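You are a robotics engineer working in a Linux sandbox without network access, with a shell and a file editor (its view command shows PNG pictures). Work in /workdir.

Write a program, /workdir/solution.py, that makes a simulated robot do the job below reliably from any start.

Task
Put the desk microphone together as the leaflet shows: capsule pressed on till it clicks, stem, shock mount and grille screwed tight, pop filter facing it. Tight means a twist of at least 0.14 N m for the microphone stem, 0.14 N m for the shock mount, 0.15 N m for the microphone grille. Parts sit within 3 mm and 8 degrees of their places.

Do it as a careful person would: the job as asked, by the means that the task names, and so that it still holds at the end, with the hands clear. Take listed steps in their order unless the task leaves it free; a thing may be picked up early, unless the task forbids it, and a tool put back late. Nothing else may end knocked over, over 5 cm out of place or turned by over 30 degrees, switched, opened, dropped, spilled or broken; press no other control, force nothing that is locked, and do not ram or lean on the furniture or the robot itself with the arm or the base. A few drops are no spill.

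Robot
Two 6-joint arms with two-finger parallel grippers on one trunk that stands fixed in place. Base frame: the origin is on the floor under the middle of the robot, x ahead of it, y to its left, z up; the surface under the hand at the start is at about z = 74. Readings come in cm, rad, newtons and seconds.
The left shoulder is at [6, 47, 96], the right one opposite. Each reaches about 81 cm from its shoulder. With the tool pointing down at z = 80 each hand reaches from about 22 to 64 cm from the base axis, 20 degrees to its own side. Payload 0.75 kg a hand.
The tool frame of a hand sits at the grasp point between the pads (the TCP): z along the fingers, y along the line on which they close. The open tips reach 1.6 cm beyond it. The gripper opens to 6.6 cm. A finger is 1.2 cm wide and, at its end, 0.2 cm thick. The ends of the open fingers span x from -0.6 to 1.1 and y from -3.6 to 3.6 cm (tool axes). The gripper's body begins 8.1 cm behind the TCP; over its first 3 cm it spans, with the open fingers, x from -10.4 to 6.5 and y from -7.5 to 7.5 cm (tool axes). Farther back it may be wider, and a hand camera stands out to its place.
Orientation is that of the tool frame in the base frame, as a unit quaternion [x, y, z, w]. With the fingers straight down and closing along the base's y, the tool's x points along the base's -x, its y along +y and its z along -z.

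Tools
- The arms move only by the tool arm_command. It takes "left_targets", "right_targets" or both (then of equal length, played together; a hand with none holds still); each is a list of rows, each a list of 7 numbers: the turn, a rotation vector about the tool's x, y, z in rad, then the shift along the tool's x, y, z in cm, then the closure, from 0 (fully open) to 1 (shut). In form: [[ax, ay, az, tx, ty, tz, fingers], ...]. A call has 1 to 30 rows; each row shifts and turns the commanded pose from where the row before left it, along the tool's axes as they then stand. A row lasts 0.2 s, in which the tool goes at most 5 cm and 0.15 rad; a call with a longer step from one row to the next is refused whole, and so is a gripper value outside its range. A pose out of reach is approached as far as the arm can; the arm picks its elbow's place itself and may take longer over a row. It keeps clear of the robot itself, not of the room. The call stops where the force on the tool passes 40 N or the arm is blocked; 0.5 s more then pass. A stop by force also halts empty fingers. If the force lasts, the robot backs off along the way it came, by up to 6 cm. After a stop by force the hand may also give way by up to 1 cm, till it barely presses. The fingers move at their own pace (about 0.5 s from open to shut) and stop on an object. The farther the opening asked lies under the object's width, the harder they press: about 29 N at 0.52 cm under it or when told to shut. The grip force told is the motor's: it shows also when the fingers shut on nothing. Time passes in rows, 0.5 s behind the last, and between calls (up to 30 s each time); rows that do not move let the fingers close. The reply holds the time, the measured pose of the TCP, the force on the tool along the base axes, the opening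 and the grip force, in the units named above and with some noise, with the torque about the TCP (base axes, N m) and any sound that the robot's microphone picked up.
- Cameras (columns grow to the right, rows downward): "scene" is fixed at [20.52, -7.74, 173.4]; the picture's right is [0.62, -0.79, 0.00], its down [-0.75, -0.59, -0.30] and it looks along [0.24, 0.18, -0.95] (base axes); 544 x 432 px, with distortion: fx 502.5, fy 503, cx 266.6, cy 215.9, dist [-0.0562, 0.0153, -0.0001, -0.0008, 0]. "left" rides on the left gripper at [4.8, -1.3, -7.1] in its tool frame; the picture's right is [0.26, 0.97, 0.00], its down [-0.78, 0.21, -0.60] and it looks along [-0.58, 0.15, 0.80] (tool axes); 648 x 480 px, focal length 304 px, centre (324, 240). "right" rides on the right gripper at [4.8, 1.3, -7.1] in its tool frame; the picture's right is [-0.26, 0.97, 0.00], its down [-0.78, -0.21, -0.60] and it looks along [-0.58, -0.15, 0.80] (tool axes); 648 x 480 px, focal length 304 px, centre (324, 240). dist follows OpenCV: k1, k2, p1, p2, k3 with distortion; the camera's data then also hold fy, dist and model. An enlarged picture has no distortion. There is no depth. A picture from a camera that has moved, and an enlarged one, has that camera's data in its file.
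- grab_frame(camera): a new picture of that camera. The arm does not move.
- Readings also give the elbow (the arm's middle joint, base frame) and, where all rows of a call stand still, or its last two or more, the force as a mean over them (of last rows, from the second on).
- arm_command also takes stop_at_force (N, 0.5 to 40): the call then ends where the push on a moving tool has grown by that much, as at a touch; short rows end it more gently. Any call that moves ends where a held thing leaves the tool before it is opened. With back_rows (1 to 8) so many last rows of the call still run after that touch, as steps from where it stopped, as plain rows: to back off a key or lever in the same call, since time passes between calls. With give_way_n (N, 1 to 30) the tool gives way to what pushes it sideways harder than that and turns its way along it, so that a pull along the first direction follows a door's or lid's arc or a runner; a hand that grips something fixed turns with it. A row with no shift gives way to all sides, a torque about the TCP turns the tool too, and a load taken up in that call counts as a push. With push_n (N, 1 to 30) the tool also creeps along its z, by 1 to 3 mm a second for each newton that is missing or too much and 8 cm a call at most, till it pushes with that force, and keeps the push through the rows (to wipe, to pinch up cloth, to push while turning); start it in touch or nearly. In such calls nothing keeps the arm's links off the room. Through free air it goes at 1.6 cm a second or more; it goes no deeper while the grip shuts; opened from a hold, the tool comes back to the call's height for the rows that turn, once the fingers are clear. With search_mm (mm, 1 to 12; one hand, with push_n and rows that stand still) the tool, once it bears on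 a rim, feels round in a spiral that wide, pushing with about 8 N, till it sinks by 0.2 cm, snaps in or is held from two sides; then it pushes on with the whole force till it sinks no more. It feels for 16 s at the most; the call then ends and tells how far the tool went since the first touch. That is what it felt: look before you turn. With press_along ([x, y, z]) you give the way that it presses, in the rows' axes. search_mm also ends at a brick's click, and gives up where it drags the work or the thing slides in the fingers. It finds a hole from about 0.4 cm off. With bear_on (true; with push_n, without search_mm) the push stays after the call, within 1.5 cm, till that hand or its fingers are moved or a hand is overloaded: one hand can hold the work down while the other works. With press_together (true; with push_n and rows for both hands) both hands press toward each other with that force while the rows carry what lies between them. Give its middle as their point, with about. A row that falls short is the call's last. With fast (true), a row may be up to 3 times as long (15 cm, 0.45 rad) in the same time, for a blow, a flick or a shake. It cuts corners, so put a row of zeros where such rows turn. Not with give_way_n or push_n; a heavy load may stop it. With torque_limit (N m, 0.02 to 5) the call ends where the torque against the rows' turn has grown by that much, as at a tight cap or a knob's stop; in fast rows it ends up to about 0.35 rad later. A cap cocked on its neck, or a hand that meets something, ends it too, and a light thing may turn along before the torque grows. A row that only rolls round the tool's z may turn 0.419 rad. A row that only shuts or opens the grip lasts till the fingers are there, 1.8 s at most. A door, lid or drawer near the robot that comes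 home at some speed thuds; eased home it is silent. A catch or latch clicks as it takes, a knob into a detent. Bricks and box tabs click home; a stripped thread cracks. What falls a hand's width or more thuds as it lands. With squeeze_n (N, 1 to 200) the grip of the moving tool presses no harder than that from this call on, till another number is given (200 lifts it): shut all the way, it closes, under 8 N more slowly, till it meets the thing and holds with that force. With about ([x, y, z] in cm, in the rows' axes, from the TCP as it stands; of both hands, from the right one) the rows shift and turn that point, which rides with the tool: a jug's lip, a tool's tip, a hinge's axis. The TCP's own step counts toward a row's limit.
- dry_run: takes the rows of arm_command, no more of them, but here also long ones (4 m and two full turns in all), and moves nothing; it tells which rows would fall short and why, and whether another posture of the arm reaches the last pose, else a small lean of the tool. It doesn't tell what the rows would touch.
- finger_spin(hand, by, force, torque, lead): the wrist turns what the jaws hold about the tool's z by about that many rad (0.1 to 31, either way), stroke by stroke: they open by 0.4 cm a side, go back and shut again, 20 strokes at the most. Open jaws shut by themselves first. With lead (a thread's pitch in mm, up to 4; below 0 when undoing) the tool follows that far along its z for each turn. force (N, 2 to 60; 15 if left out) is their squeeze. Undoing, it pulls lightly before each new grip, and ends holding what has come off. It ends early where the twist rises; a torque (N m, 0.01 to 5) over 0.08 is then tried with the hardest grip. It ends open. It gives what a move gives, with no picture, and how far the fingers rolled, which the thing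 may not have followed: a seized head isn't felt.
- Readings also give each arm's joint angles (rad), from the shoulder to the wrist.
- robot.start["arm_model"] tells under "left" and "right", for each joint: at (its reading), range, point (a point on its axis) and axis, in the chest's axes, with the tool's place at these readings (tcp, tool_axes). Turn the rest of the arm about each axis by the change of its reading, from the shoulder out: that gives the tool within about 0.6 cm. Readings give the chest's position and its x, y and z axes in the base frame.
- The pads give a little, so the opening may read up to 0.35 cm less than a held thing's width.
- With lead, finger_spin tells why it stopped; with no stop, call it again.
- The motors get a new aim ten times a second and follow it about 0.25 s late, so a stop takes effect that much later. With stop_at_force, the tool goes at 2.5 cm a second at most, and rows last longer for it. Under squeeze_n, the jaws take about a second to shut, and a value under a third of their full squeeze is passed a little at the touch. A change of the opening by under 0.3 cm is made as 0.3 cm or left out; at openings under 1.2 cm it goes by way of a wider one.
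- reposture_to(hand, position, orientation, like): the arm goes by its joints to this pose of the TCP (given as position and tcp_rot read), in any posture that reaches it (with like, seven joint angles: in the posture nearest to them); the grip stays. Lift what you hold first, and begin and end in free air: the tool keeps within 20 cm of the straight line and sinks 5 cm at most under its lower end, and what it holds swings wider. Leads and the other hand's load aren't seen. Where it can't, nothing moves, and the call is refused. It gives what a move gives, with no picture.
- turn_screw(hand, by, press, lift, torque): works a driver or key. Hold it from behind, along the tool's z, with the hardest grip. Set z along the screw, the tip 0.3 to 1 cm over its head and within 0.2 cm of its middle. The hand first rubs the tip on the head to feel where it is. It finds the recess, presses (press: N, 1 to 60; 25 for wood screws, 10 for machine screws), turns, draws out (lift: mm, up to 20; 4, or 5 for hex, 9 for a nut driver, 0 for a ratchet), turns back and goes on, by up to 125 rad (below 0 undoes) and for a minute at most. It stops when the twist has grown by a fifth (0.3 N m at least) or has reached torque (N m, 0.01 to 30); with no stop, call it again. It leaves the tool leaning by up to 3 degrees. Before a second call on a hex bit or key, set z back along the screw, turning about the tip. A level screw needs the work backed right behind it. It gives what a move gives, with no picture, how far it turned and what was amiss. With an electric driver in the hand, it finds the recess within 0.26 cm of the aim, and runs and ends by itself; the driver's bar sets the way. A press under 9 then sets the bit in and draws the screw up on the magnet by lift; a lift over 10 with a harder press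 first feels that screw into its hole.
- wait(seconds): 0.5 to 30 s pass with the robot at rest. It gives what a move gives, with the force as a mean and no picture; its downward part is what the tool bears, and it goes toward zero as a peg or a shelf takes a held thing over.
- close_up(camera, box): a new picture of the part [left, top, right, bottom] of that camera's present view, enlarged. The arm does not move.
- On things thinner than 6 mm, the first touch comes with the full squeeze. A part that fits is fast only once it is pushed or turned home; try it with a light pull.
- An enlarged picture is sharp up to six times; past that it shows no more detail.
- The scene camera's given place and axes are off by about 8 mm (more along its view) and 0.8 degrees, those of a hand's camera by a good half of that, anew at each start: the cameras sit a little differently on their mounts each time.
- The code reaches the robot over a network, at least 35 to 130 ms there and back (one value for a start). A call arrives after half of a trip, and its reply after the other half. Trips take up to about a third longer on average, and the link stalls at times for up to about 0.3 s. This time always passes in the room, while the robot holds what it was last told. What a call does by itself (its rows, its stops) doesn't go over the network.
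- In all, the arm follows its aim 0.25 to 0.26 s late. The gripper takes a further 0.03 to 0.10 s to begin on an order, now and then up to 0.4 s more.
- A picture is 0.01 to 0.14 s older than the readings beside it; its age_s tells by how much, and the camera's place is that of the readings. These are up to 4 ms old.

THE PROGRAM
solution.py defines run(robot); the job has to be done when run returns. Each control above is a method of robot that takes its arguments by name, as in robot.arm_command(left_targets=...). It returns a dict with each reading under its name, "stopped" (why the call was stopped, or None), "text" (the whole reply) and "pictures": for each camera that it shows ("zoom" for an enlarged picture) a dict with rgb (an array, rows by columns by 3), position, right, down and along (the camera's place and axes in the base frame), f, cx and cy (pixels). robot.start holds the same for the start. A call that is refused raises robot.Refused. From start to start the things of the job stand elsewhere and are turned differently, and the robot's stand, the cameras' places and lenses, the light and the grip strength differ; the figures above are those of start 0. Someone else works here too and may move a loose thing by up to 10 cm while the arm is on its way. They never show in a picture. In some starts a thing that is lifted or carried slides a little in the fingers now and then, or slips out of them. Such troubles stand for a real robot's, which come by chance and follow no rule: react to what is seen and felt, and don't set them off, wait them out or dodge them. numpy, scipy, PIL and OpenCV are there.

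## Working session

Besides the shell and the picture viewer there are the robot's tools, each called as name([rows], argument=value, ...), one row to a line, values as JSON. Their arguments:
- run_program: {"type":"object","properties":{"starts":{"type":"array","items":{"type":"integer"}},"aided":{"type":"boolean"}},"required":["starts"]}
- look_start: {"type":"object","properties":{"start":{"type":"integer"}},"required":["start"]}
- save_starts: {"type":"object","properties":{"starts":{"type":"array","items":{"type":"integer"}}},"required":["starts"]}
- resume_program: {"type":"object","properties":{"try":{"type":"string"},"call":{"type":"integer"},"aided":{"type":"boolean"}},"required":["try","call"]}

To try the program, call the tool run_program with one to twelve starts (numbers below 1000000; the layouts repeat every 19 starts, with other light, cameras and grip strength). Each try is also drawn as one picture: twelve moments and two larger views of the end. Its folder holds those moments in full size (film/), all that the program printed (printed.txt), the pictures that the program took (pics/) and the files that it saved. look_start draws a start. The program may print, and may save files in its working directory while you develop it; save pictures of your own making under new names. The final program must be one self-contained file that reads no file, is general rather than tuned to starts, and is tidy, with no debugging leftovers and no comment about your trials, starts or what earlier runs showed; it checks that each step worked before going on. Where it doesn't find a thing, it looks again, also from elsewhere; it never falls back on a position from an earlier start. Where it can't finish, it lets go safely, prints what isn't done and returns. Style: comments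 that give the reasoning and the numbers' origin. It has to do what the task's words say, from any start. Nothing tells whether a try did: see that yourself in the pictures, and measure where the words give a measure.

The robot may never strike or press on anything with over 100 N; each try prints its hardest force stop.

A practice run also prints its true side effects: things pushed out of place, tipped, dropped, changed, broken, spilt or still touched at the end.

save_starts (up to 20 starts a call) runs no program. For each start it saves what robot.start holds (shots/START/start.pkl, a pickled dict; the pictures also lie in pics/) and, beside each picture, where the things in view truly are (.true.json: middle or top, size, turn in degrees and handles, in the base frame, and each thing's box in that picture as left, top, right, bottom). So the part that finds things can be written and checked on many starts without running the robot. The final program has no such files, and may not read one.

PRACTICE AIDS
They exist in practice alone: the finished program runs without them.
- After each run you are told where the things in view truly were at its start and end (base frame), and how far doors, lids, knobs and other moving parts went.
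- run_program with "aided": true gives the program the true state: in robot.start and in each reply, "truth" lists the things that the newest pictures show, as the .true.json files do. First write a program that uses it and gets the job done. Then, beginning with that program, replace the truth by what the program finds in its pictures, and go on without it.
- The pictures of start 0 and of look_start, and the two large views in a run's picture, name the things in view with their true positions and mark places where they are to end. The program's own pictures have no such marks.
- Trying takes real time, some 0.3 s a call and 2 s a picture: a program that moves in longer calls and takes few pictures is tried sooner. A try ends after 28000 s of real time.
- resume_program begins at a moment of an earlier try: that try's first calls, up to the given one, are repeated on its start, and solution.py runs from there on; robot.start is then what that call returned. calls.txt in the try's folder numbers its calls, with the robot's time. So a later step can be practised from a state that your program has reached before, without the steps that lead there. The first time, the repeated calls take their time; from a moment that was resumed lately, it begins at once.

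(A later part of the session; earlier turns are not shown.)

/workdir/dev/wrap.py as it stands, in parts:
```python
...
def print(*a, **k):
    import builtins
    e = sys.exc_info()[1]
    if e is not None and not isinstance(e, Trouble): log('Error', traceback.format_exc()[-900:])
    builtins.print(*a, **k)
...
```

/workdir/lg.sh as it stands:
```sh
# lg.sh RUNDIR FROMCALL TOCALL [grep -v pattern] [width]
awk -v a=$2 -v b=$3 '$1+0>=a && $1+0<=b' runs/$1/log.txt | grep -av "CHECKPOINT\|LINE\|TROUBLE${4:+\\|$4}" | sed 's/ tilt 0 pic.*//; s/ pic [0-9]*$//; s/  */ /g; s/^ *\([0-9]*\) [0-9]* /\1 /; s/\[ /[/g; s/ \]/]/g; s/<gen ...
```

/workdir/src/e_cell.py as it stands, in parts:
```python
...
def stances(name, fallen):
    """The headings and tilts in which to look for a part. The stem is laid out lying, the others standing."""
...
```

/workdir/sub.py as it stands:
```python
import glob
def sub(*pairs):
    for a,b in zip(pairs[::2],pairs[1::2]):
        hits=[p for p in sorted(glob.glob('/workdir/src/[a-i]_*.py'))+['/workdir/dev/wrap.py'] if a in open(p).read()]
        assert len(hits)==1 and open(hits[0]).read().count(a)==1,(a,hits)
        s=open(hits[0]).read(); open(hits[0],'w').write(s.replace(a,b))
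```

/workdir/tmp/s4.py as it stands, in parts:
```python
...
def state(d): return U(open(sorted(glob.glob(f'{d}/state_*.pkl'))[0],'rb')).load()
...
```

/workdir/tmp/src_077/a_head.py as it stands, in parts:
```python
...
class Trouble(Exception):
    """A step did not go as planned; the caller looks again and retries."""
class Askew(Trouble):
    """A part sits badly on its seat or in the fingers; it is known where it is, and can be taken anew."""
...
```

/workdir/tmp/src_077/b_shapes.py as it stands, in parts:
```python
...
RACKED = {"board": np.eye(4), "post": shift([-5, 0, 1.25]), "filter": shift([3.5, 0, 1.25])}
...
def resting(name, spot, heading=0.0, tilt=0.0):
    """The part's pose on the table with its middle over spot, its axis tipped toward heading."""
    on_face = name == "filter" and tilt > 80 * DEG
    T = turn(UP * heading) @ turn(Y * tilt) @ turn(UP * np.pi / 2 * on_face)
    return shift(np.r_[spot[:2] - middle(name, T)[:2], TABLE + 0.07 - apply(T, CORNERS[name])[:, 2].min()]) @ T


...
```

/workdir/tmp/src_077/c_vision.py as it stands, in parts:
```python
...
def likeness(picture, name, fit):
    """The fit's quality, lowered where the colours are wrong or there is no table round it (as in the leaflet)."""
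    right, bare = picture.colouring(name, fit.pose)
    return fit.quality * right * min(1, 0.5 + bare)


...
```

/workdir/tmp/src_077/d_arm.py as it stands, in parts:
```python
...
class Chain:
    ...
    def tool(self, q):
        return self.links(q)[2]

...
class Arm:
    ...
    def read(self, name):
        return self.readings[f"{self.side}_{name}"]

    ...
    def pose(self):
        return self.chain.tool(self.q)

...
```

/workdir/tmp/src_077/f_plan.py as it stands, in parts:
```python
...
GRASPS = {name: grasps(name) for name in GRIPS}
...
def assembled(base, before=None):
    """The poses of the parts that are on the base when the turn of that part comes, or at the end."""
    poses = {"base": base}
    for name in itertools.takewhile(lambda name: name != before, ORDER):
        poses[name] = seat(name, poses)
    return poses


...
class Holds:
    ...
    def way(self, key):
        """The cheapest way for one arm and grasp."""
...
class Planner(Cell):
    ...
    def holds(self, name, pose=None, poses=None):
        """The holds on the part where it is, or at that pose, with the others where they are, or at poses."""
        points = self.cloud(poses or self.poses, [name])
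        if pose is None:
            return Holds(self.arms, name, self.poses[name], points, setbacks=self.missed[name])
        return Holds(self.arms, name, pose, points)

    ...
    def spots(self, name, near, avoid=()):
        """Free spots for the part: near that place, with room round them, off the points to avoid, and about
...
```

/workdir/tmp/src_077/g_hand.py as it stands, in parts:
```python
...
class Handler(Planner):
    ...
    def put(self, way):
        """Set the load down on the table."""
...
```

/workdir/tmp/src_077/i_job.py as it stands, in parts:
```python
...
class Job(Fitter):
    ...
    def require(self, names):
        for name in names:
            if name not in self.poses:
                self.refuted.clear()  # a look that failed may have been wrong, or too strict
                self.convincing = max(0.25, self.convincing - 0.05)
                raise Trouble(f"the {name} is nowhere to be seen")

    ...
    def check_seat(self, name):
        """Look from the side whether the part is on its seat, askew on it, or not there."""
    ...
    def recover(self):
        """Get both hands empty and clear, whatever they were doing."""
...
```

```bash
cd /workdir; cat src/f_plan.py
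```

```text
# ---------------------------------------------------------------- choosing grips and places

# What each part goes on, how high its underside is over that one's at first touch and when home, and how far
# it may stand over its home until it is screwed or pressed.
Seat = collections.namedtuple("Seat", "support rim home rise")
SEATS = {"stem": Seat("base", 3.2, 2.2, 0.55), "mount": Seat("stem", 4.6, 3.7, 0.5),
         "body": Seat("mount", 4.4, 1.65, 0), "capsule": Seat("body", 9.15, 8.45, 0.3),
         "grille": Seat("body", 8.4, 7.85, 0.3), "foam": Seat("grille", 4.4, 0.2, 3.2),
         "post": Seat("base", 2.8, 1.3, 0), "filter": Seat("post", 11.7, 10.2, 0)}
# How high over its seat's rim a part is lined up. The capsule stands 1.9 cm over the rim that takes the grille.
HOVER = dict.fromkeys(ORDER, 1.5) | {"grille": 2.7}
# Where a part is carried: the height over its underside and its width there. The base is slid by its stud.
GRIPS = {"base": (3.45, 0.7), "stem": (2.6, 1.8), "mount": (3.2, 5.4), "body": (6.3, 4.1), "capsule": (1.5, 2.0),
         "grille": (2.6, 4.1), "foam": (3.0, 5.6), "post": (9.4, 1.2), "filter": (9.0, 0.7)}
# The same near the foot, for a part that lies or stands on its head.
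LOW_GRIPS = {"stem": (0.7, 2.6), "mount": (2.5, 5.4), "capsule": (0.4, 2.0), "post": (4.2, 1.2), "filter": (1.1, 1.7)}
# The same for turning the screwed parts, whose axis must then be the tool's: the TCP's height when they are home.
TWISTS = {"stem": (2.2, 2.6), "mount": (3.9, 5.4), "grille": (2.8, 4.1)}
PAD = np.array([0.5, 0, 0.6])  # the middle of the pads, in the tool frame
TIPS = np.array([0.5, 0, 1.6])  # and that of the fingertips
TWIST_AXIS = 0.3 * X  # the pads end 0.25 cm beside the roll axis, so a screw is held a little farther in
TURNS = {"base": 1, "post": 4, "filter": 2}  # how many turns about its axis leave a part alike; round ones get 36
SAFE = 39  # from this x on, a part that falls is unlikely to roll over the table's edge, 20 cm away
STROKE = 2.2  # the roll joint turns screws between minus and plus this angle

Grasp = collections.namedtuple("Grasp", "tool width cost")  # the tool's pose in the part's frame
Way = collections.namedtuple("Way", "cost arm grasp pose key")  # an arm's hold on a part at a pose


def grasps(name):
    """The fingers close across the part's axis and lean along it. Steep leans serve for a part that lies;
    a thin one is then taken with the very tips, which must stay off the table. The tips also reach farthest."""
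    headings = {"base": range(0, 360, 15), "post": (0, 12, 22, 45, 68, 78)}.get(name, [0])
    most = 50 if name == "base" else 150
    found = []
    for heading, lean in itertools.product(headings, range(-most, most + 1, 10)):
        thin = name in ("stem", "capsule", "post") and abs(lean) > 30
        backs = (0, 0.45, 0.85) if thin else (0, 0.85) if lean == 50 else (0,)
        low = {"stem": lean > 60, "post": abs(lean) > 60}.get(name, abs(lean) > 100 and name in ("mount", "capsule"))
        for (height, width), back in itertools.product([GRIPS[name]] + ([LOW_GRIPS[name]] if low else []), backs):
            centre = UP * height + STUD * (name == "base")
            tool = shift(centre) @ hand_pose(heading * DEG, lean * DEG) @ shift(-PAD - UP * back)
            found.append(Grasp(tool, width, 5 * back + (heading > 0 and name == "post") / 2))
    if name == "filter":  # when it lies, its disc is flat on the table and the foot is all there is to take
        height, width = LOW_GRIPS[name]
        for lean, back in itertools.product(range(40, 141, 10), (0.45, 0.85)):
            tool = shift(UP * height) @ hand_pose(90 * DEG, lean * DEG) @ shift(-PAD - UP * back)
            found.append(Grasp(tool, width, 1 + 5 * back))
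    return found


GRASPS = {name: grasps(name) for name in GRIPS}


def opening(width):
    return min(width + 1.6, OPEN)


def seat(name, poses):
    """The part's pose when home, upright over the top of its support."""
    support, rim, home, _ = SEATS[name]
    axis = {"stem": STUD, "post": PEG}.get(name, 0)
    top = apply(poses[support], axis + UP * rim)
    return shift(top + UP * (home - rim)) @ turn(UP * bearing(poses["base" if name in ROUND else support][:2, 0]))


def assembled(base, before=None):
    """The poses of the parts that are on the base when the turn of that part comes, or at the end."""
    poses = {"base": base}
    for name in itertools.takewhile(lambda name: name != before, ORDER):
        poses[name] = seat(name, poses)
    return poses


BUILT = assembled(np.eye(4))


def twisting_pose(arm, name, part, roll):
    """The hand upright over a screwed part, with its roll joint at that angle."""
    centre = apply(part, UP * TWISTS[name][0])
    return placed(hand_pose(arm.heading(centre) - roll), centre) @ shift(-TWIST_AXIS)


def effort(arm, T):
    """Upright hands with the camera on the near side, and joints far from their ends, are the most exact."""
    twist, bend, roll = np.moveaxis(arm.chain.angles(T), -1, 0)[3:]
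    terms = [np.arccos(np.clip(-T[..., 2, 2], -1, 1)) / 0.8, twist / 1.2, roll / 2.5,
             np.maximum(0, 6 - arm.chain.spare(T)) / 3, np.maximum(0, 0.6 - bend) / 0.25]
    return np.square(terms).sum(0) + np.maximum(0, 2 * T[..., 2, 0])


def crowding(arm, T, gap, points):
    """The cost of the hand's least clearance as it comes in to T: none from 2.5 cm on, endless under 0.8."""
    least = 2.5
    for back in (0, 3, 7):
        pose = arm.chain.backed(T, back)
        least = min(least, arm.clearance(arm.chain.angles(pose), gap, points) if arm.chain.reaches(pose, 0.3) else 0)
        if least < 0.8:
            return np.inf
    return (2.5 - least) ** 2


class Holds:
    """The ways to hold a part at a pose among these points, and to lift it straight from there.

    Their efforts are known at once, for each arm, grasp and turn about the part's axis; the dearer
    clearance is worked out only for those that come into question.
    """

    def __init__(self, arms, name, pose, points, lift=2.5, setbacks=np.zeros((1, 1))):
        self.arms, self.grasps, self.known = arms, GRASPS[name], {}
        self.points = points[(norm(points - pose[:3, 3]) < 28) | (points[:, 2] > TABLE + 12)]
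        pose = shift(UP * max(0, TABLE + 0.07 - apply(pose, CORNERS[name])[:, 2].min())) @ pose  # if seen too low
        count = TURNS.get(name, 36)
        self.variants = np.array([pose @ turn(UP * 2 * np.pi * k / count) for k in range(count)])
        tools = self.variants @ np.array([[grasp.tool] for grasp in self.grasps])
        # The hand points down, and closes level or, on a part that lies, nearly so.
        slant = abs(tools[..., 2, 1])
        fitting = (tools[..., 2, 2] < -0.45) & (slant < 0.55)
        self.efforts = np.full((2, *fitting.shape), np.inf)
        for efforts, arm in zip(self.efforts, arms):
            T = tools[fitting]
            possible = arm.chain.reaches(T) & (arm.chain.spare(shift(lift * UP) @ T) > 0.3)
            efforts[fitting] = np.where(possible, effort(arm, T), np.inf)
        self.efforts += 5 * slant + [[grasp.cost] for grasp in self.grasps] + setbacks[..., None]

    def way(self, key):
        """The cheapest way for one arm and grasp."""
            arm, grasp, efforts = self.arms[key[0]], self.grasps[key[1]], self.efforts[key]
            best = Way(np.inf, arm, grasp, None, key)
            for k in np.argsort(efforts):
                if efforts[k] >= best.cost:
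                    break
                cost = efforts[k] + crowding(arm, self.variants[k] @ grasp.tool, opening(grasp.width), self.points)
                if cost < best.cost:
                    best = Way(cost, arm, grasp, self.variants[k], key)
            self.known[key] = best


def cheapest(*holds, limit=np.inf):
    """The least joint cost under limit (or else inf), and the ways, of holds that share arm and grasp."""
    bounds, best = sum(one.efforts.min(-1) for one in holds), (np.inf, *[None] * len(holds))
    for key in sorted(np.ndindex(bounds.shape), key=bounds.item):
        if bounds[key] >= min(limit, best[0]):
            break
        if holds[0].way(key).cost < np.inf:
            ways = [one.way(key) for one in holds]
            if sum(way.cost for way in ways) < min(limit, best[0]):
                best = (sum(way.cost for way in ways), *ways)
    return best


class Planner(Cell):
    """Chooses which hand takes a part and how, where the microphone is built, and where parts wait."""

    def __init__(self, robot):
        super().__init__(robot)
        self.spot = None  # where the stud is to be
        # Extra costs, by arm and grasp, of holds that have failed in taking a part, and in seating it.
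        self.missed, self.misled = ({name: np.zeros((2, len(GRASPS[name]))) for name in GRASPS} for _ in range(2))

    @contextlib.contextmanager
    def blaming(self, setbacks, name, way):
        """After trouble, this hold and those like it count dearer, so that it isn't simply repeated."""
        try:
            yield
        except Trouble:
            alike = [grasp.tool[:3, 2] @ way.grasp.tool[:3, 2] > 0.95 for grasp in GRASPS[name]]
            setbacks[name][way.key[0], alike] += 3
            raise

    @property
    def site(self):
        """The base's pose when it has been slid to the spot."""
        return shift((self.spot - apply(self.poses["base"], STUD)) * [1, 1, 0]) @ self.poses["base"]

    def cloud(self, poses, without=()):
        skins = [apply(T, SKIN[name]) for name, T in poses.items() if name not in without]
        return np.concatenate([self.others, *skins])

    def holds(self, name, pose=None, poses=None):
        """The holds on the part where it is, or at that pose, with the others where they are, or at poses."""
        points = self.cloud(poses or self.poses, [name])
        if pose is None:
            return Holds(self.arms, name, self.poses[name], points, setbacks=self.missed[name])
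        return Holds(self.arms, name, pose, points)

    def seatings(self, name, poses):
        """The holds in which the part can be seated."""
        lift = SEATS[name].rim - SEATS[name].home + HOVER[name]
        return Holds(self.arms, name, seat(name, poses), self.cloud(poses, [name]), lift, self.misled[name])

    def steadying(self, poses):
        """The cost and the tool pose of the left hand's hold on the body: level, between mount and grille."""
        centre, points, options = poses["body"][:3, 3] + 5.3 * UP, self.cloud(poses, ROUND[:5]), []
        for aside in np.arange(-40, 41, 10) * DEG:
            T = placed(hand_pose(self.left.heading(centre) + aside, 88 * DEG), centre) @ shift(-0.4 * X)
            options.append((effort(self.left, T) / 10 + crowding(self.left, T, OPEN, points), T))
        return min(options, key=lambda option: option[0])

    def hindrance(self, site):
        """A function that tells how far points lie outside the base's lane and the hands' room round the stud."""
        base, stud = self.poses["base"], apply(site, STUD)
        rim = apply(base, SKIN["base"][SKIN["base"][:, 2] < 0.3])[:, :2]
        lane = KDTree(np.linspace(rim, rim + (site - base)[:2, 3], 20).reshape(-1, 2))
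        return lambda points: np.minimum(lane.query(points[:, :2])[0] - 1.8, norm((points - stud)[:, :2]) - 9)

    def in_the_way(self, site):
        outside = self.hindrance(site)
        return [name for name in ROUND
                if name not in self.built and outside(apply(self.poses[name], SKIN[name])).min() < 0]

    def choose_site(self):
        """The right hand must stand upright over the grille with room to turn, the left reach the body from
        the side, and the post and filter come straight from their board. Few parts should have to be moved."""
        base, sites = self.poses["base"], []
        racked = {name: self.poses[name] for name in RACKED if name in self.poses and name not in self.built}
        fixed = self.cloud(racked)
        tolls = {name: 1 if cheapest(self.holds(name))[0] < np.inf else 6 for name in ROUND if name not in self.built}
        for spot in [apply(base, STUD), *grid(np.arange(31, 50, 2), np.arange(-24, 7, 2))]:
            site = shift((spot - apply(base, STUD)) * [1, 1, 0]) @ base
            spare = self.right.chain.spare(twisting_pose(self.right, "grille", assembled(site)["grille"], 0))
            way = norm(site[:3, 3] - base[:3, 3])
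            if spare > 2.5 and self.hindrance(site)(fixed[fixed[:, 2] < TABLE + 4]).min(initial=1) > 0:
                risks = (max(0, 7 - spare) / 3) ** 2 + max(0, SAFE - spot[0]) / 3
                sites.append((sum(map(tolls.get, self.in_the_way(site))) + way / 15 + risks, site))
        picks = {name: Holds(self.arms, name, racked[name], self.cloud(racked, [name, "post"]))
                 for name in racked.keys() - {"board"}}
        best = (np.inf, None)
        for cost, site in sorted(sites, key=lambda one: one[0]):
            if cost + 2 > best[0]:  # the holds cost this much at the least
                break
            poses = assembled(site)
            if "grille" not in self.fast:
                stroke = [twisting_pose(self.right, "stem", poses["stem"], k * STROKE / 4) for k in range(-4, 5)]
                cost += 2 * max(crowding(self.right, T, OPEN, fixed) for T in stroke)
                cost += self.steadying(poses | racked)[0]
            for name, holds in picks.items():
                if cost < best[0]:
                    seatings = self.seatings(name, assembled(site, name))
                    cost += min(cheapest(holds, seatings, limit=20)[0], cheapest(seatings)[0] + 20)
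            best = min(best, (cost, site), key=lambda one: one[0])
        if best[1] is None:
            raise Trouble("there is no room to build the microphone")
        self.spot = apply(best[1], STUD)

    def leg(self, handle):
        """A hold on that part of the microphone and how far it can slide it toward the site, the farther the better."""
        holds, points = self.holds(handle), self.obstacles(without=self.built)
        way = (self.site - self.poses["base"])[:3, 3]
        steps, best = np.linspace(0, way, int(norm(way) / 3) + 2), (np.inf, None, None)
        for key in sorted(np.ndindex(holds.efforts.shape[:2]), key=holds.efforts.min(-1).item):
            if holds.efforts[key].min() + 3 >= best[0]:
                break
            worst, arm, grasp, pose, _ = pick = holds.way(key)
            for k, step in enumerate(steps[1:] if worst < np.inf else [], 1):
                T = shift(step) @ pose @ grasp.tool
                worst = max(worst, effort(arm, T) + crowding(arm, T, opening(grasp.width), points))
                if worst + 3 >= best[0]:
                    break
                best = min(best, ((worst + 3) * (len(steps) - 1) / k, pick, step), key=lambda one: one[0])
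        if best[1] is None:
            raise Trouble("no hand can slide the base")
        return best[1:]

    def onward(self, name):
        """The poses of all parts when this one's turn comes."""
        return self.poses | assembled(self.site, name)

    def carriage(self, name, pose=None):
        """The cost, the pick and the put of taking the part to its seat in one hold, when its turn comes."""
        later = self.onward(name)
        return cheapest(self.holds(name, pose, later), self.seatings(name, later))

    def obstructor(self, name, movable):
        """Of these parts, the one most in the way of an arm that is to take this one, and points on that arm."""
        _, way = cheapest(self.holds(name, None, {other: T for other, T in self.poses.items() if other not in movable}))
        if not way or not movable:
            return None, ()
        q = way.arm.chain.angles(way.arm.chain.backed(way.pose @ way.grasp.tool, 1))
        rooms = {other: way.arm.distances(q, OPEN, apply(self.poses[other], SKIN[other])).min() for other in movable}
        nearest = min(rooms, key=rooms.get)
        return (nearest, way.arm.skin(q)) if rooms[nearest] < 4 else (None, ())

    def spots(self, name, near, avoid=()):
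        """Free spots for the part: near that place, with room round them, off the points to avoid, and about
        48 cm from a shoulder, where that hand can lean any way."""
        spots = grid(np.arange(29, 57, 3), np.arange(-35, 30, 3)) + UP * TABLE
        room = KDTree(np.vstack([self.cloud(self.poses, [name]), *avoid])[:, :2]).query(spots[:, :2])[0]
        room = np.minimum(room - 2.5, self.hindrance(self.site)(spots)) - RADIUS[name]
        reach = np.min([abs(norm((spots - arm.chain.shoulder)[:, :2]) - 48) for arm in self.arms], 0)
        risks = np.maximum(0, 5 - room) / 2 + np.maximum(0, SAFE - spots[:, 0]) / 10
        order = np.argsort(norm(spots - near) / 20 + reach / 6 + risks)
        return spots[order[room[order] > 0.5]]

    def staging(self, name, avoid):
        """A pick and a put that stand the part on a free spot, or else lay it there so that it can be stood up."""
        picks, later, spots = self.holds(name), self.onward(name), self.spots(name, self.poses[name][:3, 3], avoid)
        seatings, best = self.seatings(name, later), (np.inf, None, None)
        for rank, spot in enumerate(spots[:80:2]):
            pose = resting(name, spot)
            cost, pick, put = cheapest(picks, self.holds(name, pose), limit=best[0] - rank / 4)
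            if cost < np.inf:
                cost += rank / 4 + min(30, cheapest(self.holds(name, pose, later), seatings, limit=30)[0])
                best = min(best, (cost, pick, put), key=lambda one: one[0])
        for spot in spots[:20:2] if best[1] is None else []:
            standing = self.holds(name, resting(name, spot))
            for stance in itertools.product(np.arange(0, 360, 15) * DEG, LYING[name]):
                lying = self.holds(name, resting(name, spot, *stance))
                cost, pick, put = cheapest(picks, lying, limit=best[0])
                if cost < np.inf:
                    cost += cheapest(lying, standing, limit=best[0] - cost)[0]
                    best = min(best, (cost, pick, put), key=lambda one: one[0])
        return best[1:]

    def raking(self, name):
        """An arm, its pose behind the part, its opening, and a push that takes the part to where it can be held.

        The hand leans along the push, so it reaches a part that lies crosswise 10 cm farther out than a hold does.
        """
        pose, points, best = self.poses[name], self.cloud(self.poses, [name]), (np.inf, None, None, None, None)
        skin, centre, tree = apply(pose, SKIN[name]), middle(name, pose) * [1, 1, 0] + UP * TABLE, KDTree(points)
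        for heading, length in itertools.product(np.arange(0, 360, 20) * DEG, (4, 8, 12)):
            frame = shift(centre) @ turn(UP * heading)
            step, local = -length * frame[:3, 0], apply(inverse(frame), skin)
            if tree.query(skin + np.linspace(step / length, step, length)[:, None])[0].min() < 0.8:
                continue
            cost, gap = cheapest(self.holds(name, shift(step) @ pose))[0] + length / 8, np.ptp(local[:, 1]) / 2.5
            local = local[abs(local[:, 1]) < gap / 2 + 1]
            for arm, lean in itertools.product(self.arms, np.arange(-40, 51, 10) * DEG if cost < best[0] else []):
                behind = (local[:, 0] + local[:, 2] * np.tan(max(0, lean + 0.25))).max() + 1  # the fingers flare
                T = frame @ shift([behind, 0, 0.4 + 0.6 * abs(np.sin(lean))]) @ hand_pose(0, lean) @ shift(-TIPS)
                worst = max(effort(arm, P) + crowding(arm, P, gap, points) for P in (T, shift(step) @ T))
                best = min(best, (cost + worst, arm, T, gap, step), key=lambda one: one[0])
        return best[1:]
```

```bash
cd /workdir; export OMP_NUM_THREADS=1 OPENBLAS_NUM_THREADS=1; awk '$1+0>=1085 && $1+0<=1100' runs/077_start70/log.txt | cut -c1-200; sed -n 1088,1102p runs/077_start70/calls.txt; grep -a " poses \| site " runs/077_start70/log.txt | cut -c1-330; sed -n 21,150p src/e_cell.py
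```

```text
1085  1631    tap [0.42 0.28] at [0.48 0.13 1.49] F [1.5, -2.5, 0.8]
1089  1634    tap [-0.42 -0.28] at [-0.43 -0.38  1.37] F [0.4, -3.4, 1.8]
1092  1637 !! trouble: the grille doesn't find its seat
1092  1637 TROUBLE
1098  1646    let go left grille [ 41.04 -15.61  91.26] F [-0.6, 1.8, 10.5]
1088 1633.5 s arm_command
1089 1634.4 s arm_command
1090 1635.3 s arm_command
1091 1636.1 s arm_command
1092 1637.1 s arm_command
1093 1641.2 s arm_command
1094 1642.1 s arm_command
1095 1642.9 s arm_command
1096 1643.8 s arm_command
1097 1644.6 s arm_command
1098 1645.5 s arm_command
1099 1646.3 s arm_command
1100 1647.4 s arm_command
1101 1648.2 s arm_command
1102 1649.1 s arm_command
  79   176 poses base[61.  8.]:None foam[ 45. -12.]:None grille[40. 11.]:None capsule[42.  3.]:None body[47. 23.]:None mount[31.  4.]:None stem[59. 23.]L:None board[ 62. -18.]:None post[ 61. -13.]:None filter[ 62. -22.]:None others 3117
  79   176 site [ 41. -16.  74.]
 829  1304 poses base[ 42. -14.]:None board[ 62. -18.]:None post[ 61. -13.]:None filter[ 62. -22.]:None foam[ 50. -32.]:None stem[ 41. -16.]:None mount[ 41. -16.]:None body[ 41. -16.]:None capsule[ 41. -16.]:None grille[35. 17.]L:None others 3117
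1149  1763 poses base[ 42. -14.]:None board[ 62. -18.]:None post[ 61. -13.]:None filter[ 62. -22.]:None foam[ 50. -32.]:None stem[ 41. -16.]:None mount[ 41. -16.]:None body[ 41. -16.]:None capsule[ 41. -16.]:None grille[20. -5.]L:None others 3117
class Cell:
    """What is known of the work place, how it is found out, and how a hand gets about in it."""

    def __init__(self, robot):
        self.robot = robot
        self.left, self.right = self.arms = Arm(robot, "left"), Arm(robot, "right")
        self.first_view = robot.start["pictures"]["scene"]
        self.scene = camera_pose(self.first_view)  # that camera's pose, corrected once the hands have seen the base
        self.poses = {}  # of the parts that are not in a hand
        self.built, self.fast = ["base"], ["base"]  # the parts that are on their seats, and those that are home
        self.refuted = []  # parts and poses at which a hand has not found them
        self.convincing = 0.4  # the likeness asked of a part seen from close by; most have over 0.5
        self.doubt = 0.03, 1.5  # how far the table may seem tilted (rad) and raised in a picture, until the calibration
        self.at_first = None  # the scene camera's picture before anything was touched, and the parts' pixels in it
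        # Points on all else that stands on the table. Until that is mapped, the hands stay 15 cm up
        # and short of the far edge, where the leaflet stands.
        self.others = CELLS[::3] + UP * np.where(CELLS[::3, :1] > 65, 27, 15)
        self.homes = {arm: self.home(arm) for arm in self.arms}

    # ---- getting about

    def obstacles(self, arm=None, without=()):
        points = [apply(T, SKIN[name]) for name, T in self.poses.items() if name not in without]
        points += [other.skin(other.q) for other in self.arms if arm and other is not arm]
        return np.concatenate([self.others, *points])

    def home(self, arm):
        """Folded up by the shoulder, swung to where the arm hides least of the table from the scene camera."""
        q = arm.chain.angles(placed(hand_pose(0), arm.chain.shoulder + [22, 0, 8]))
        rays = np.linspace(DESK[::5], self.scene[:3, 3], 30)
        swung = [q + np.eye(6)[0] * angle * DEG for angle in (0, 25, -25, 50, -50, 75, -75)]
        return min(swung, key=lambda q: (arm.distances(q, OPEN, rays.reshape(-1, 3)) < 3).reshape(30, -1).any(0).sum())

    def route(self, arm, goal):
        """The lowest way to these joint angles that keeps 2.5 cm from everything, or as much as its ends do.

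        Only a short way is direct; others pass at least 11 cm up, over any loose part that has been moved unseen.
        """
        points, start, routes = self.obstacles(arm), arm.q, []
        least = 12.6 + (GRIPS[arm.load][0] if arm.load else 0)
        options = sorted(itertools.product(least + np.array([0, 4, 8, 13, 19]), (0, 8, 18)), key=sum)
        short = norm((arm.chain.tool(goal) - arm.pose)[:2, 3]) < 5
        for height, inward in [(0, 0)] * int(short) + options:
            vias = []
            for q in (start, goal):
                T = arm.chain.tool(q)
                T[2, 3] = max(T[2, 3], TABLE + height)
                via = arm.chain.angles(arm.chain.within(T, 0.5 + inward))
                vias.append(via if via[4] > 0.25 and abs(via - q)[3:].max() < 0.8 else np.r_[via[:3], q[3:]])
            path = arm.arc([start, *vias, goal] if height else [start, goal])
            room = np.array([arm.clearance(q, arm.gap, points) for q in [start] + path])
            rows = np.arange(len(room))
            wanted = np.minimum(2.5, np.minimum(room[0] + 0.25 * rows, room[-1] + 0.25 * rows[::-1]) - 0.3)
            routes.append(((room - wanted).min(), path))
            if routes[-1][0] >= 0:
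                break
        margin, path = max(routes, key=lambda route: route[0])
        if margin < -1.8:
            raise Trouble(f"no free way for the {arm.side} hand")
        return path

    def travel(self, arm, goal):
        """Go to these joint angles, round whatever is known."""
        for _ in range(3):
            if abs(arm.q - goal).max() < 0.01 or not arm.follow(self.route(arm, goal)):
                return
            if arm.load and arm.read("finger_gap") < 0.3:
                break
        raise Trouble(f"the {arm.side} hand was stopped on its way")

    def use(self, arm):
        """Get the other arm out of the way."""
        for other in self.arms:
            if other is not arm and abs(other.q - self.homes[other]).max() > 0.1:
                self.travel(other, self.homes[other])

    def view(self, arm, target, aside=0, lean=30, roll=0, distance=32):
        """A picture of the target from the free viewpoint nearest to the one asked for (degrees, cm), if any."""
        asked, points = np.array([aside, lean, distance]), self.obstacles(arm)
        options = itertools.product((-25, -12, 0, 12, 25), range(10, 61, 5), (26, 29, 32, 36, 40))
        for aside, lean, distance in sorted(options, key=lambda option: norm((option - asked) / [25, 15, 8])):
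            T = arm.viewpoint(target, aside * DEG, lean * DEG, roll * DEG, distance)
            q = arm.chain.angles(T)
            sight = np.linspace(target - 2 * X, apply(T, arm.mount[:3, 3]), 20)
            if (arm.chain.reaches(T, 2.5) and abs(q[3]) < 1.3 and arm.clearance(q, OPEN, points) > 3
                    and BENCH.distance(sight).min() > 0):
                self.travel(arm, q)
                return [arm.look()]
        return []

    # ---- finding things

    def overview(self):
        """One sharp picture of the work area, pieced together from enlargements of the scene camera's view."""
        self.use(None)
        whole = Picture(self.first_view, camera_pose(self.first_view))
        zoom = 11 / whole.scale(DESK.mean(0))  # 11 px per cm shows the smallest part 23 px wide
        area = CELLS[CELLS[:, 0] < 80][::7] - 4 * X
        pixels = whole.project(np.r_[area, area + UP * 8])
        pixels = pixels[whole.inside(pixels)]
        low, tile = pixels.min(0), whole.size / zoom
        size = (np.ptp(pixels, axis=0) * zoom).astype(int)
        centre = (whole.centre - low) * zoom
        canvas = np.full((size[1], size[0], 3), 128, np.uint8)
        for index in np.unique((pixels - low) // (0.9 * tile), axis=0):
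            corner = np.clip(low + (0.9 * index - 0.05) * tile, 0, whole.size - tile)
            box = [int(edge) for edge in (*corner, *(corner + tile))]
            piece = self.robot.close_up(camera="scene", box=box)["pictures"]["zoom"]
            k = whole.focal * zoom / piece["f"]
            cv2.warpAffine(piece["rgb"], np.c_[np.eye(2) * k, centre - k * np.array([piece["cx"], piece["cy"]])],
                           tuple(size.tolist()), canvas, borderMode=cv2.BORDER_TRANSPARENT)
        picture = Picture(dict(rgb=canvas, f=whole.focal * zoom, cx=centre[0], cy=centre[1]), self.scene)
        if self.at_first:
            earlier, parts = self.at_first
            picture.scenery = cv2.dilate(picture.changes(earlier) | parts, None, iterations=3) == 0
        return picture

    def sweep(self, aside=0):
        """Pictures of the whole table from the hands."""
        pictures = []
        for arm, spots in ((self.left, ((34, 16), (48, 16), (62, 16), (52, 0))),
                           (self.right, ((34, -2), (34, -18), (48, -18), (62, -18)))):
            self.use(arm)
            for spot in spots:
                pictures += self.view(arm, np.r_[spot, TABLE], aside)
        return pictures

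    def look(self, arm):
        """A picture from the hand, with the other hand as a thing in the way."""
        other = self.left if arm is self.right else self.right
```

```bash
cd /workdir; export OMP_NUM_THREADS=1 OPENBLAS_NUM_THREADS=1; cat > tmp/t70b.py <<'E'
exec(open('/workdir/tmp/rp.py').read())
run='077_start70'; job=state(run)
job.spot=np.array([41,-16,74.]); base=job.site
job.poses=job.poses|assembled(base,'grille'); job.poses['foam']=resting('foam',np.array([50,-32.])); job.poses.pop('grille')
job.built=job.fast=['base','stem','mount','body','capsule']
for k,g in enumerate(GRASPS['grille']):
    if abs(np.degrees(np.arcsin(np.clip(-g.tool[2,0],-1,1)))-50)<1 and g.tool[2,2]<0: print(k,g.cost,g.tool[:3,2]); key=(0,k) if g.cost==0 else key
name='grille'; spots=job.spots(name,np.array([41,-15.6,91])); print(len(spots),spots[:12,:2].tolist())
t=time.time()
for st in stances(name,True):
    c=[job.holds(name,resting(name,s,*st)).way(key).cost for s in np.r_[spots[:12],spots[12::3]]]
    print(np.round(np.degrees(st)),np.isfinite(c).sum(),end='; ')
print(time.time()-t)
E
python3 tmp/t70b.py; sed -n '/def lower/,/def ease/p' src/d_arm.py
```

```text
20 0.0 [ 0.77  0.   -0.64]
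21 4.25 [ 0.77  0.   -0.64]
125 [[41.0, 13.0], [38.0, 10.0], [44.0, 16.0], [38.0, 13.0], [41.0, 16.0], [41.0, 10.0], [38.0, 7.0], [35.0, 7.0], [35.0, 10.0], [44.0, 13.0], [32.0, 7.0], [41.0, 7.0]]
[0. 0.] 44; [ 0. 90.] 18; [12. 90.] 22; [24. 90.] 24; [36. 90.] 24; [48. 90.] 22; [60. 90.] 23; [72. 90.] 25; [84. 90.] 29; [96. 90.] 30; [108.  90.] 33; [120.  90.] 28; [132.  90.] 26; [144.  90.] 22; [156.  90.] 23; [168.  90.] 21; [180.  90.] 22; [192.  90.] 21; [204.  90.] 22; [216.  90.] 20; [228.  90.] 25; [240.  90.] 25; [252.  90.] 25; [264.  90.] 19; [276.  90.] 14; [288.  90.] 8; [300.  90.] 6; [312.  90.] 4; [324.  90.] 4; [336.  90.] 6; [348.  90.] 12; [  0. 180.] 0; 6.6882312297821045
    def lower(self, goal, deepest, give=0.25):
        """Feel straight down through goal until the hand trails by give, which takes a few newtons, or is
        deepest below it. Returns the height over goal at which it ended."""
        aim = height = self.pose[2, 3] - goal[2, 3]
        while height - aim < give and height > -deepest:
            aim = min(aim, height) - 0.2
            self.move(shift(UP * aim) @ goal, touching=True)
            height = self.pose[2, 3] - goal[2, 3]
        return height

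    def fingers(self, gap):
        self.gap = min(gap, OPEN)
        if self.send([np.zeros(6)]):  # foam that gives in the grip counts as lost, which stops the call early
            self.send([np.zeros(6)])
        return self.read("finger_gap")
```

```bash
cd /workdir; cat src/d_arm.py | sed -n 95,301p; grep -a -A3 "TROUBLE" runs/07[156]*/log.txt | grep -a "PUT\|let go.* [a-z]* \[" | cut -c1-150 | head -20
```

```text
    def __init__(self, robot, side):
        self.robot, self.side = robot, side
        self.readings = robot.start
        self.chain = Chain(robot.start["arm_model"][side], np.array(robot.start["chest position"]))
        self.mount = inverse(self.read_pose()) @ camera_pose(robot.start["pictures"][side])
        self.errors = np.zeros(12)  # the joints' zero errors, then the turn and shift of the camera on its mount
        self.forget_slack()
        self.gap = OPEN  # the opening asked for
        self.load, self.held = None, np.eye(4)  # the name of the part in the fingers, and its pose in the tool frame
        self.way = None  # how it was taken
        self.picture = None  # the camera's latest
        self.clicked = False  # whether something was heard to snap home as this arm moved

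    def forget_slack(self):
        self.slack = np.zeros(6)  # how far friction leaves each joint behind its command
        self.doubt = np.full(6, 10.0)  # the variance of that estimate

    def read(self, name):
        return self.readings[f"{self.side}_{name}"]

    def read_pose(self):
        return shift(self.read("position")) @ turn(Rotation.from_quat(self.read("tcp_rot")).as_rotvec())

    @property
    def q(self):
        """The true joint angles. The pose reads finer than the joints, except with the wrist straight."""
        coarse = np.array(self.read("joint angles"))[Chain.JOINTS] * self.chain.signs
        fine = self.chain.angles(self.read_pose())
        return (fine if abs(fine - coarse).max() < 0.02 else coarse) + self.errors[:6]

    @property
    def pose(self):
        return self.chain.tool(self.q)

    def pieces(self):
        return finger_pieces(self.pose, self.read("finger_gap"))

    def skin(self, q):
        """Points on the hand and forearm at these joint angles."""
        elbow, wrist, T = self.chain.links(q)
        line = np.r_[np.linspace(elbow, wrist, 10), np.linspace(wrist, apply(T, -12 * UP), 4)]
        tube = (line[:, None] + LINK_RADIUS * np.r_[np.eye(3), -np.eye(3)]).reshape(-1, 3)
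        fingers = [apply(P, solid.corners) for solid, P in finger_pieces(T, self.read("finger_gap"))]
        return np.concatenate([tube, apply(T, GRIPPER_SKIN), *fingers])

    def distances(self, q, gap, points):
        """How far the points lie from the forearm, hand and load at these joint angles, up to 5 cm.

        The fingers work close to things and are guided by eye, so they are granted 0.7 cm.
        """
        elbow, wrist, T = self.chain.links(q)
        share = np.clip((points - wrist) @ (elbow - wrist) / self.chain.lengths[1] ** 2, 0, 1)
        distances = np.minimum(norm(points - wrist - share[:, None] * (elbow - wrist)) - LINK_RADIUS, 5)
        local = apply(inverse(T), points)
        near = (abs(local - [-2, 0, -6]) < [14, 13, 21]).all(1)
        local = local[near]
        folded = np.c_[local[:, 0], abs(local[:, 1]) - gap / 2, local[:, 2]]
        distances[near] = np.min(
            [distances[near], norm(local - np.clip(local, -20 * UP, -13 * UP)) - LINK_RADIUS]
            + [solid.distance(local) for solid in GRIPPER] + [solid.distance(folded) + 0.7 for _, solid in FINGERS[3:]]
            + [solid.distance(apply(inverse(self.held), local)) + 0.7 for solid in SHAPES.get(self.load, [])], 0)
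        return distances

    def clearance(self, q, gap, points):
        """The least distance from the points, the table and the bench."""
        _, wrist, T = self.chain.links(q)
        finger = FINGER.reshape(-1, 3) + Y * gap / 2
        tips = apply(T, np.r_[finger, finger * [1, -1, 1]])
        if self.load:
            tips = np.r_[tips, apply(T @ self.held, CORNERS[self.load]) + 0.5 * UP]
        gripper = apply(T, GRIPPER_SKIN)
        return min(self.distances(q, gap, points).min(initial=5),
                   tips[:, 2].min() + 0.7 - TABLE, gripper[:, 2].min() - TABLE,
                   BENCH.distance(tips).min() + 1.2, BENCH.distance(gripper).min(), BENCH.distance(wrist) - LINK_RADIUS)

    def heading(self, point):
        return bearing(point - self.chain.shoulder)

    def on_mount(self, errors):
        """The camera's true pose in the tool frame, given these errors."""
        return shift(errors[9:]) @ self.mount @ turn(errors[6:9])

    def look(self):
        data = self.robot.grab_frame(camera=self.side)["pictures"][self.side]
        self.picture = Picture(data, self.pose @ self.on_mount(self.errors), self.pieces())
        return self.picture

    def would_see(self, T, points, pieces):
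        """Which points the camera would see at that tool pose, past the fingers, the load and these solids."""
        picture = copy.copy(self.picture)
        picture.pose = T @ self.on_mount(self.errors)
        picture.blockers = finger_pieces(T, self.read("finger_gap")) + pieces
        return picture.behind([(solid, T @ self.held) for solid in SHAPES[self.load]]).sees(points)

    def viewpoint(self, target, aside, lean, roll, distance):
        """A tool pose from which the camera sees the target in the upper part of its picture, above the fingers."""
        aim = self.mount[:3, :3] @ [0, -0.42, 1]
        sight = hand_pose(self.heading(target) + aside, lean)
        T = sight @ turn(UP * roll) @ aligning(aim / norm(aim), UP)
        return placed(T, target - distance * sight[:3, 2] - T[:3, :3] @ self.mount[:3, 3])

    def send(self, steps, **options):
        """Run rows (turn and shift) with the present grip; tells why they were stopped, if they were."""
        rows = [[*map(float, step), 1 - self.gap / OPEN] for step in steps]
        for first in range(0, len(rows), 30):
            self.readings = self.robot.arm_command(**{f"{self.side}_targets": rows[first:first + 30]}, **options)
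            self.clicked |= "snap" in str(self.readings.get("heard"))
            if self.readings["stopped"]:
                self.forget_slack()  # a stop resets the command to the reading
                break
        return self.readings["stopped"]

    def lag(self, q):
        """Sag and friction band of each joint (rad). Both grow with the lever of the hand's weight; the
        factors are the command less the reading, over moves in both directions at several reaches."""
        elbow, _, T = self.chain.links(q)
        out = np.array([np.cos(q[0]), np.sin(q[0]), 0])
        levers = np.array([0, (T[:3, 3] - self.chain.shoulder) @ out, (T[:3, 3] - elbow) @ out, 0, 0, 0])
        sag = -levers * [0, 0.39, 0.28, 0, 0, 0]
        band = abs(levers) * [0, 0.285, 0.25, 0, 0, 0] + [2, 0, 0, 3, 4, 3]
        return sag / 1000, band / 1000

    def follow(self, path, touching=False, lead=1, **options):
        """Go through these joint angles, one row each, leading every joint by its sag and friction."""
        start, slack, steps = self.q, self.slack, []
        command = self.chain.tool(start - self.errors[:6] + slack + self.lag(start)[0])
        for q in path:
            sag, band = self.lag(q)
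            sense = np.clip((q - start) / 2e-3, -1, 1)
            slack = lead * (sense * band + (1 - abs(sense)) * np.clip(self.slack, -band, band))
            change = difference(command, self.chain.tool(q - self.errors[:6] + slack + sag))
            count = int(max(norm(change[:3]) / 0.145, norm(change[3:]) / 4.8)) + 1  # a row's limits
            for _ in range(count):
                steps.append((change.reshape(2, 3) @ command[:3, :3]).ravel() / count)
                command = nudged(command, change / count)
        stopped = self.send(steps, **options)
        if not stopped:
            self.slack = q + slack - self.q
        if not stopped and not touching:
            # In free air a joint that moved trails by just its band; what is left over is an error of the estimate.
            moved = self.q - start
            seen = np.where((abs(moved) > 3e-3) & (moved * (q - start) > 0), np.sign(moved) * band,
                            np.clip(self.slack, -band, band))
            self.doubt += 0.05 + (abs(q - start).max() / 0.1) ** 2
            gain = self.doubt / (self.doubt + 1) * (seen != self.slack)
            self.slack += gain * (seen - self.slack)
            self.doubt *= 1 - gain
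        return stopped

    def line(self, goal, step=1.5):
        start = self.pose
        change = difference(start, goal)
        count = int(max(norm(change[:3]) / 0.1, norm(change[3:]) / step)) + 1
        return [self.chain.angles(nudged(start, change * k / count)) for k in range(1, count + 1)]

    def arc(self, corners):
        """Joint angles from corner to corner, spaced to 1.6 cm and 0.12 rad of the tool: a stretched arm
        that is driven faster trails so far that it counts as blocked."""
        path = []
        for a, b in zip(corners, corners[1:]):
            fine = np.linspace(a, b, 60)
            T = self.chain.tool(fine)
            turned = Rotation.from_matrix(T[1:, :3, :3] @ T[:-1, :3, :3].transpose(0, 2, 1)).magnitude()
            rows = np.r_[0, np.cumsum(np.maximum(norm(np.diff(T[:, :3, 3], axis=0)) / 1.6, turned / 0.12))]
            for share in np.interp(np.linspace(0, rows[-1], int(rows[-1]) + 2)[1:], rows, np.linspace(0, 1, 60)):
                path.append(a + (b - a) * share)
        return path

    def move(self, goal, **options):
        return self.follow(self.line(goal), **options)

    def glide(self, goal, step=1.0):
        """A straight move in short calls, each aimed anew; it keeps within about 0.1 cm of the line."""
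        start = self.pose
        change = difference(start, goal)
        count = int(norm(change[3:]) / step) + 1
        for k in range(1, count + 1):
            self.move(nudged(start, change * k / count))

    def arrive(self, goal):
        """Glide to a pose that has to be met closely; tells whether it was."""
        self.glide(goal, 0.8)
        for _ in range(2):
            if norm((self.pose - goal)[:3, 3]) > 0.12:
                self.move(goal)
        return norm((self.pose - goal)[:3, 3]) < 0.5

    def ease(self):
        """Take the command back to where the arm stands, so that it neither pushes nor creeps on when jolted."""
        self.follow([self.q], touching=True, lead=0)

    def lower(self, goal, deepest, give=0.25):
        """Feel straight down through goal until the hand trails by give, which takes a few newtons, or is
        deepest below it. Returns the height over goal at which it ended."""
        aim = height = self.pose[2, 3] - goal[2, 3]
        while height - aim < give and height > -deepest:
            aim = min(aim, height) - 0.2
            self.move(shift(UP * aim) @ goal, touching=True)
            height = self.pose[2, 3] - goal[2, 3]
        return height

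    def fingers(self, gap):
        self.gap = min(gap, OPEN)
        if self.send([np.zeros(6)]):  # foam that gives in the grip counts as lost, which stops the call early
            self.send([np.zeros(6)])
        return self.read("finger_gap")

runs/071_start50/log.txt- 568   916    let go left body [41.19 -9.96 90.26] F [-2.2, 4.5, -1.1]
runs/071_start50/log.txt- 789  1250    let go left capsule [50.12  1.67 87.79] F [2.4, -2.3, -0.4]
runs/071_start50/log.txt-1024  1626    let go right grille [ 44.44 -23.32  81.34] F [2.3, 0.8, -0.8]
runs/071_start51/log.txt- 288   484    let go right stem [29.08 12.4  84.6 ] F [1.8, 3.7, -0.7]
runs/071_start51/log.txt- 638  1046    let go right mount [38.51 -5.67 86.53] F [0.8, 1.0, -1.5]
runs/071_start51/log.txt-1233  1870    let go right foam [ 44.06 -33.96  84.87] F [2.3, 0.7, -1.0]
runs/071_start52/log.txt- 749  1001    let go left mount [38.46  9.48 83.1 ] F [0.6, -1.3, -0.9]
runs/071_start52/log.txt-1003  1436    let go left body [34.52 19.34 86.21] F [1.7, -1.1, -1.8]
runs/071_start52/log.txt-1250  1788    let go right capsule [35.62 -5.91 94.06] F [0.3, 2.0, -0.4]
runs/071_start52/log.txt-1628  2251 PUT r lean10 c2.0 at[ 41. -20.  74.] q[ 0.7  0.6  1.8  0.   0.6 -0.1]
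runs/071_start52/log.txt-2158  3021    let go right filter [42.78 -6.61 89.33] F [-2.9, -3.5, -1.6]
runs/071_start52/log.txt-2392  3656    let go right filter [ 45.72 -11.72  84.47] F [0.1, 0.8, 0.2]
runs/071_start52/log.txt-3808  6798    let go right filter [ 45.51 -11.19  75.89] F [2.8, 1.8, -1.8]
runs/071_start53/log.txt- 458   690    let go left mount [42.    7.57 82.59] F [0.3, 0.4, 0.5]
runs/071_start53/log.txt- 954  1493    let go right grille [ 26.73 -14.26  87.77] F [1.6, 1.0, -1.6]
runs/071_start53/log.txt-1211  1910    let go right grille [ 39.66 -12.58  85.73] F [-1.5, -0.2, -1.4]
runs/071_start53/log.txt-1628  2690 PUT r lean29 c4.7 at[40.2  6.5 76.2] q[ 1.2  1.1  0.9 -0.6  1.   1.7]
runs/071_start53/log.txt-2207  3741    let go right grille [41.94 -7.57 84.09] F [-0.4, -0.8, 4.6]
runs/075_start55/log.txt- 710  1046    let go right grille [ 53.84 -34.57  82.36] F [2.1, 0.4, -1.7]
runs/075_start55/log.txt-1057  1536    let go right post [ 59.13 -12.55  83.43] F [0.8, -0.3, -2.2]
```

```bash
cd /workdir; python3 - <<'E'
from sub import sub
sub('''    """Of two stances with like outlines, the true one explains more edges; chance gives a likeness of 0.2."""
    return (likeness(picture, name, fit) - 0.2) * fit.length
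''','''    """Of two stances the true one explains more edges; a wrong one of like outline reaches a likeness of 0.4."""
    return (likeness(picture, name, fit) - 0.4) * fit.length
''',
'''        name = arm.load
        spots = self.spots(name, arm.pose[:3, 3])
''','''        name, arm.load = arm.load, None  # holds are rated for an empty hand
        spots = self.spots(name, arm.pose[:3, 3])
''',
'''        try:
            self.put(next(way for way in ways if way.cost < np.inf))
        except (Trouble, StopIteration):
''','''        arm.load, way = name, next((way for way in ways if way.cost < np.inf), arm.way)
        try:
            self.put(way)
        except Trouble:
''',
'''"""Set the load down on a free spot, in whatever stance the present hold allows, or else where it is."""''',
'''"""Set the load down on a free spot, in whatever stance the present hold allows, or else where it was."""''',
'''raise Askew(f"the {name} has slid in the fingers")''','''raise Trouble(f"the {name} has slid in the fingers")''',
'''"""A part sits badly on its seat or in the fingers; it is known where it is, and can be taken anew."""''',
'''"""A part sits badly on its seat; it is known where it is, and can be taken anew."""''',
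'''                self.recover()
            else:
                raise Trouble(f"the {name} doesn't sit straight")
''','''                self.recover()
                if name in RACKED:  # from above, the height and tilt of these thin parts are easily mistaken
                    self.check_seat(name)
                    self.require([name])
            else:
                raise Trouble(f"the {name} doesn't sit straight")
''')
E
sh lg.sh 077_start68 215 345 "judge\| best \|insp\|sight\|outlook\|measL" 150 | sed 's/ err None tilt None//' | head -50; sh lg.sh 077_start68 1040 1130 "judge\| best \|outlook\|measL" 150 | sed 's/ err None tilt None//' | head -40
```

```text
220 gap 1.79
225 meas stem q0.78 l12 d [-0.6 0.2 -0.] [-0.07 -0.2 0.03]
225 PUT l lean-50 c8.0 at[29. 7. 74.] q[-0.7 0.6 2.1 -1.7 0.7 -0.6]
228 meas stem q0.85 l11 d [-0.6 0.1 -0.] [0.03 0.03 0.04]
236 let go left stem [29.15 6.8 74.26] F [-1.0, 2.4, 8.4]
242 find stem q0.88 l25 d [-0.1 0.1 -0.] [0.08 -0.26 0.16]
243 GRIP base r lean10 c0.6 at[54.5 -9.9 74.] q[0.7 1. 0.9 -0. 1.1 0.1]
249 find base q0.90 l53 d [0.1 0.2 0.1] [-0.05 -0.11 0.07]
253 find base q0.87 l47 d [0.1 -0.1 -0.1] [0.02 0.04 0.]
260 gap 0.73
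262 let go right None None F [6.4, 2.0, 0.6]
271 GRIP stem r lean10 c0.1 at[29.1 6.7 74.2] q[1.2 0.9 1. 0. 1. -0.1]
274 find stem q0.76 l26 d [-0. -0.1 0.] [0.13 0.12 0.06]
278 find stem q0.73 l27 d [0.2 0.1 -0.] [0. -0.04 0.01]
285 !! trouble: the fingers don't get to the stem
285 let go right None None F [2.4, 6.0, -2.1]
321 examine stem [29.21 6.82 76.55]
327 stance stem 2 None None
327 poses base[41. -18.]:None body[46. 2.]:None capsule[39. 3.]:None mount[40. 10.]:None board[61. -28.]:None post[60. -24.]:None filter[62. -32.]:Non
327 GRIP stem r lean-12 c1.4 at[29.3 7. 74.1] q[1.1 0.9 1. 0.2 1. 2.3]
330 find stem q0.62 l22 d [0. 0. -0.] [-0.16 0.05 0.12]
334 find stem q0.66 l22 d [-0. -0.2 -0.] [-0.01 0.02 0.06]
343 gap 1.79
1045 lowered -1.16 of 1.1 F [0.8, -0.1, 4.2]
1046 let go right foam [39.33 -18.5 92.59] F [0.5, 0.3, 0.9]
1052 sight built q0.96 l41 d [0.1 0.1 0.1] [0.01 0.03 0.09]
1052 insp foam q0.91 l22 d [0.4 -0. -0.] [0.04 -0.1 -1.9]
1052 inspL foam q0.91 l21 d [0.5 -0.2 -0.] [0.05 -0.09 -1.9]
1053 GRIP post r lean20 c0.2 at[60.1 -23.5 75.1] q[0.4 0.7 1.2 -0.1 0.9 0.2]
1056 find post q0.92 l37 d [-0.4 -0.1 -0.6] [-0.24 -0.26 0.07]
1060 find post q0.90 l43 d [-0. -0.1 -0.3] [-0.04 0.01 0.01]
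1067 gap 1.18
1071 STOP stopped in row 1 (right hand): the held thing left the tool; the commanded pose is now the measured one
1072 meas post q0.15 l28 d [-0. 0.1 -0.] [-0.16 -0.02 -0.08]
1072 !! trouble: the post is not in the fingers
1072 let go right post [59.93 -23.57 77.47] F [2.6, 1.0, -1.1]
1110 sight built q0.65 l95 d [0.1 0.3 -0.1] [-0.03 -0.02 0.05]
1110 insp foam q1.00 l26 d [0.1 0. 0.] [0.1 -0.02 -2.08]
1110 inspL foam q1.00 l27 d [1.2 -3.7 -0.] [0.24 0.02 -2.08]
1110 there foam True
1110 examine post [54.9 -26.73 74.95]
1116 stance post 99 None None
1116 poses base[41. -18.]:None board[61. -28.]:None filter[62. -32.]:None stem[39. -18.]:None mount[39. -18.]:None body[39. -18.]:None capsule[39. -18
1116 GRIP post r lean-38 c13.3 at[59.4 -23.8 76.5] q[0.2 0.6 2. 1.8 0.4 1.1]
1119 find post q0.90 l30 d [-0.4 0.4 0.2] [0.01 0.2 -0.13]
1124 find post q0.88 l25 d [0. 0. -0.2] [0.05 -0.07 0.1]
```

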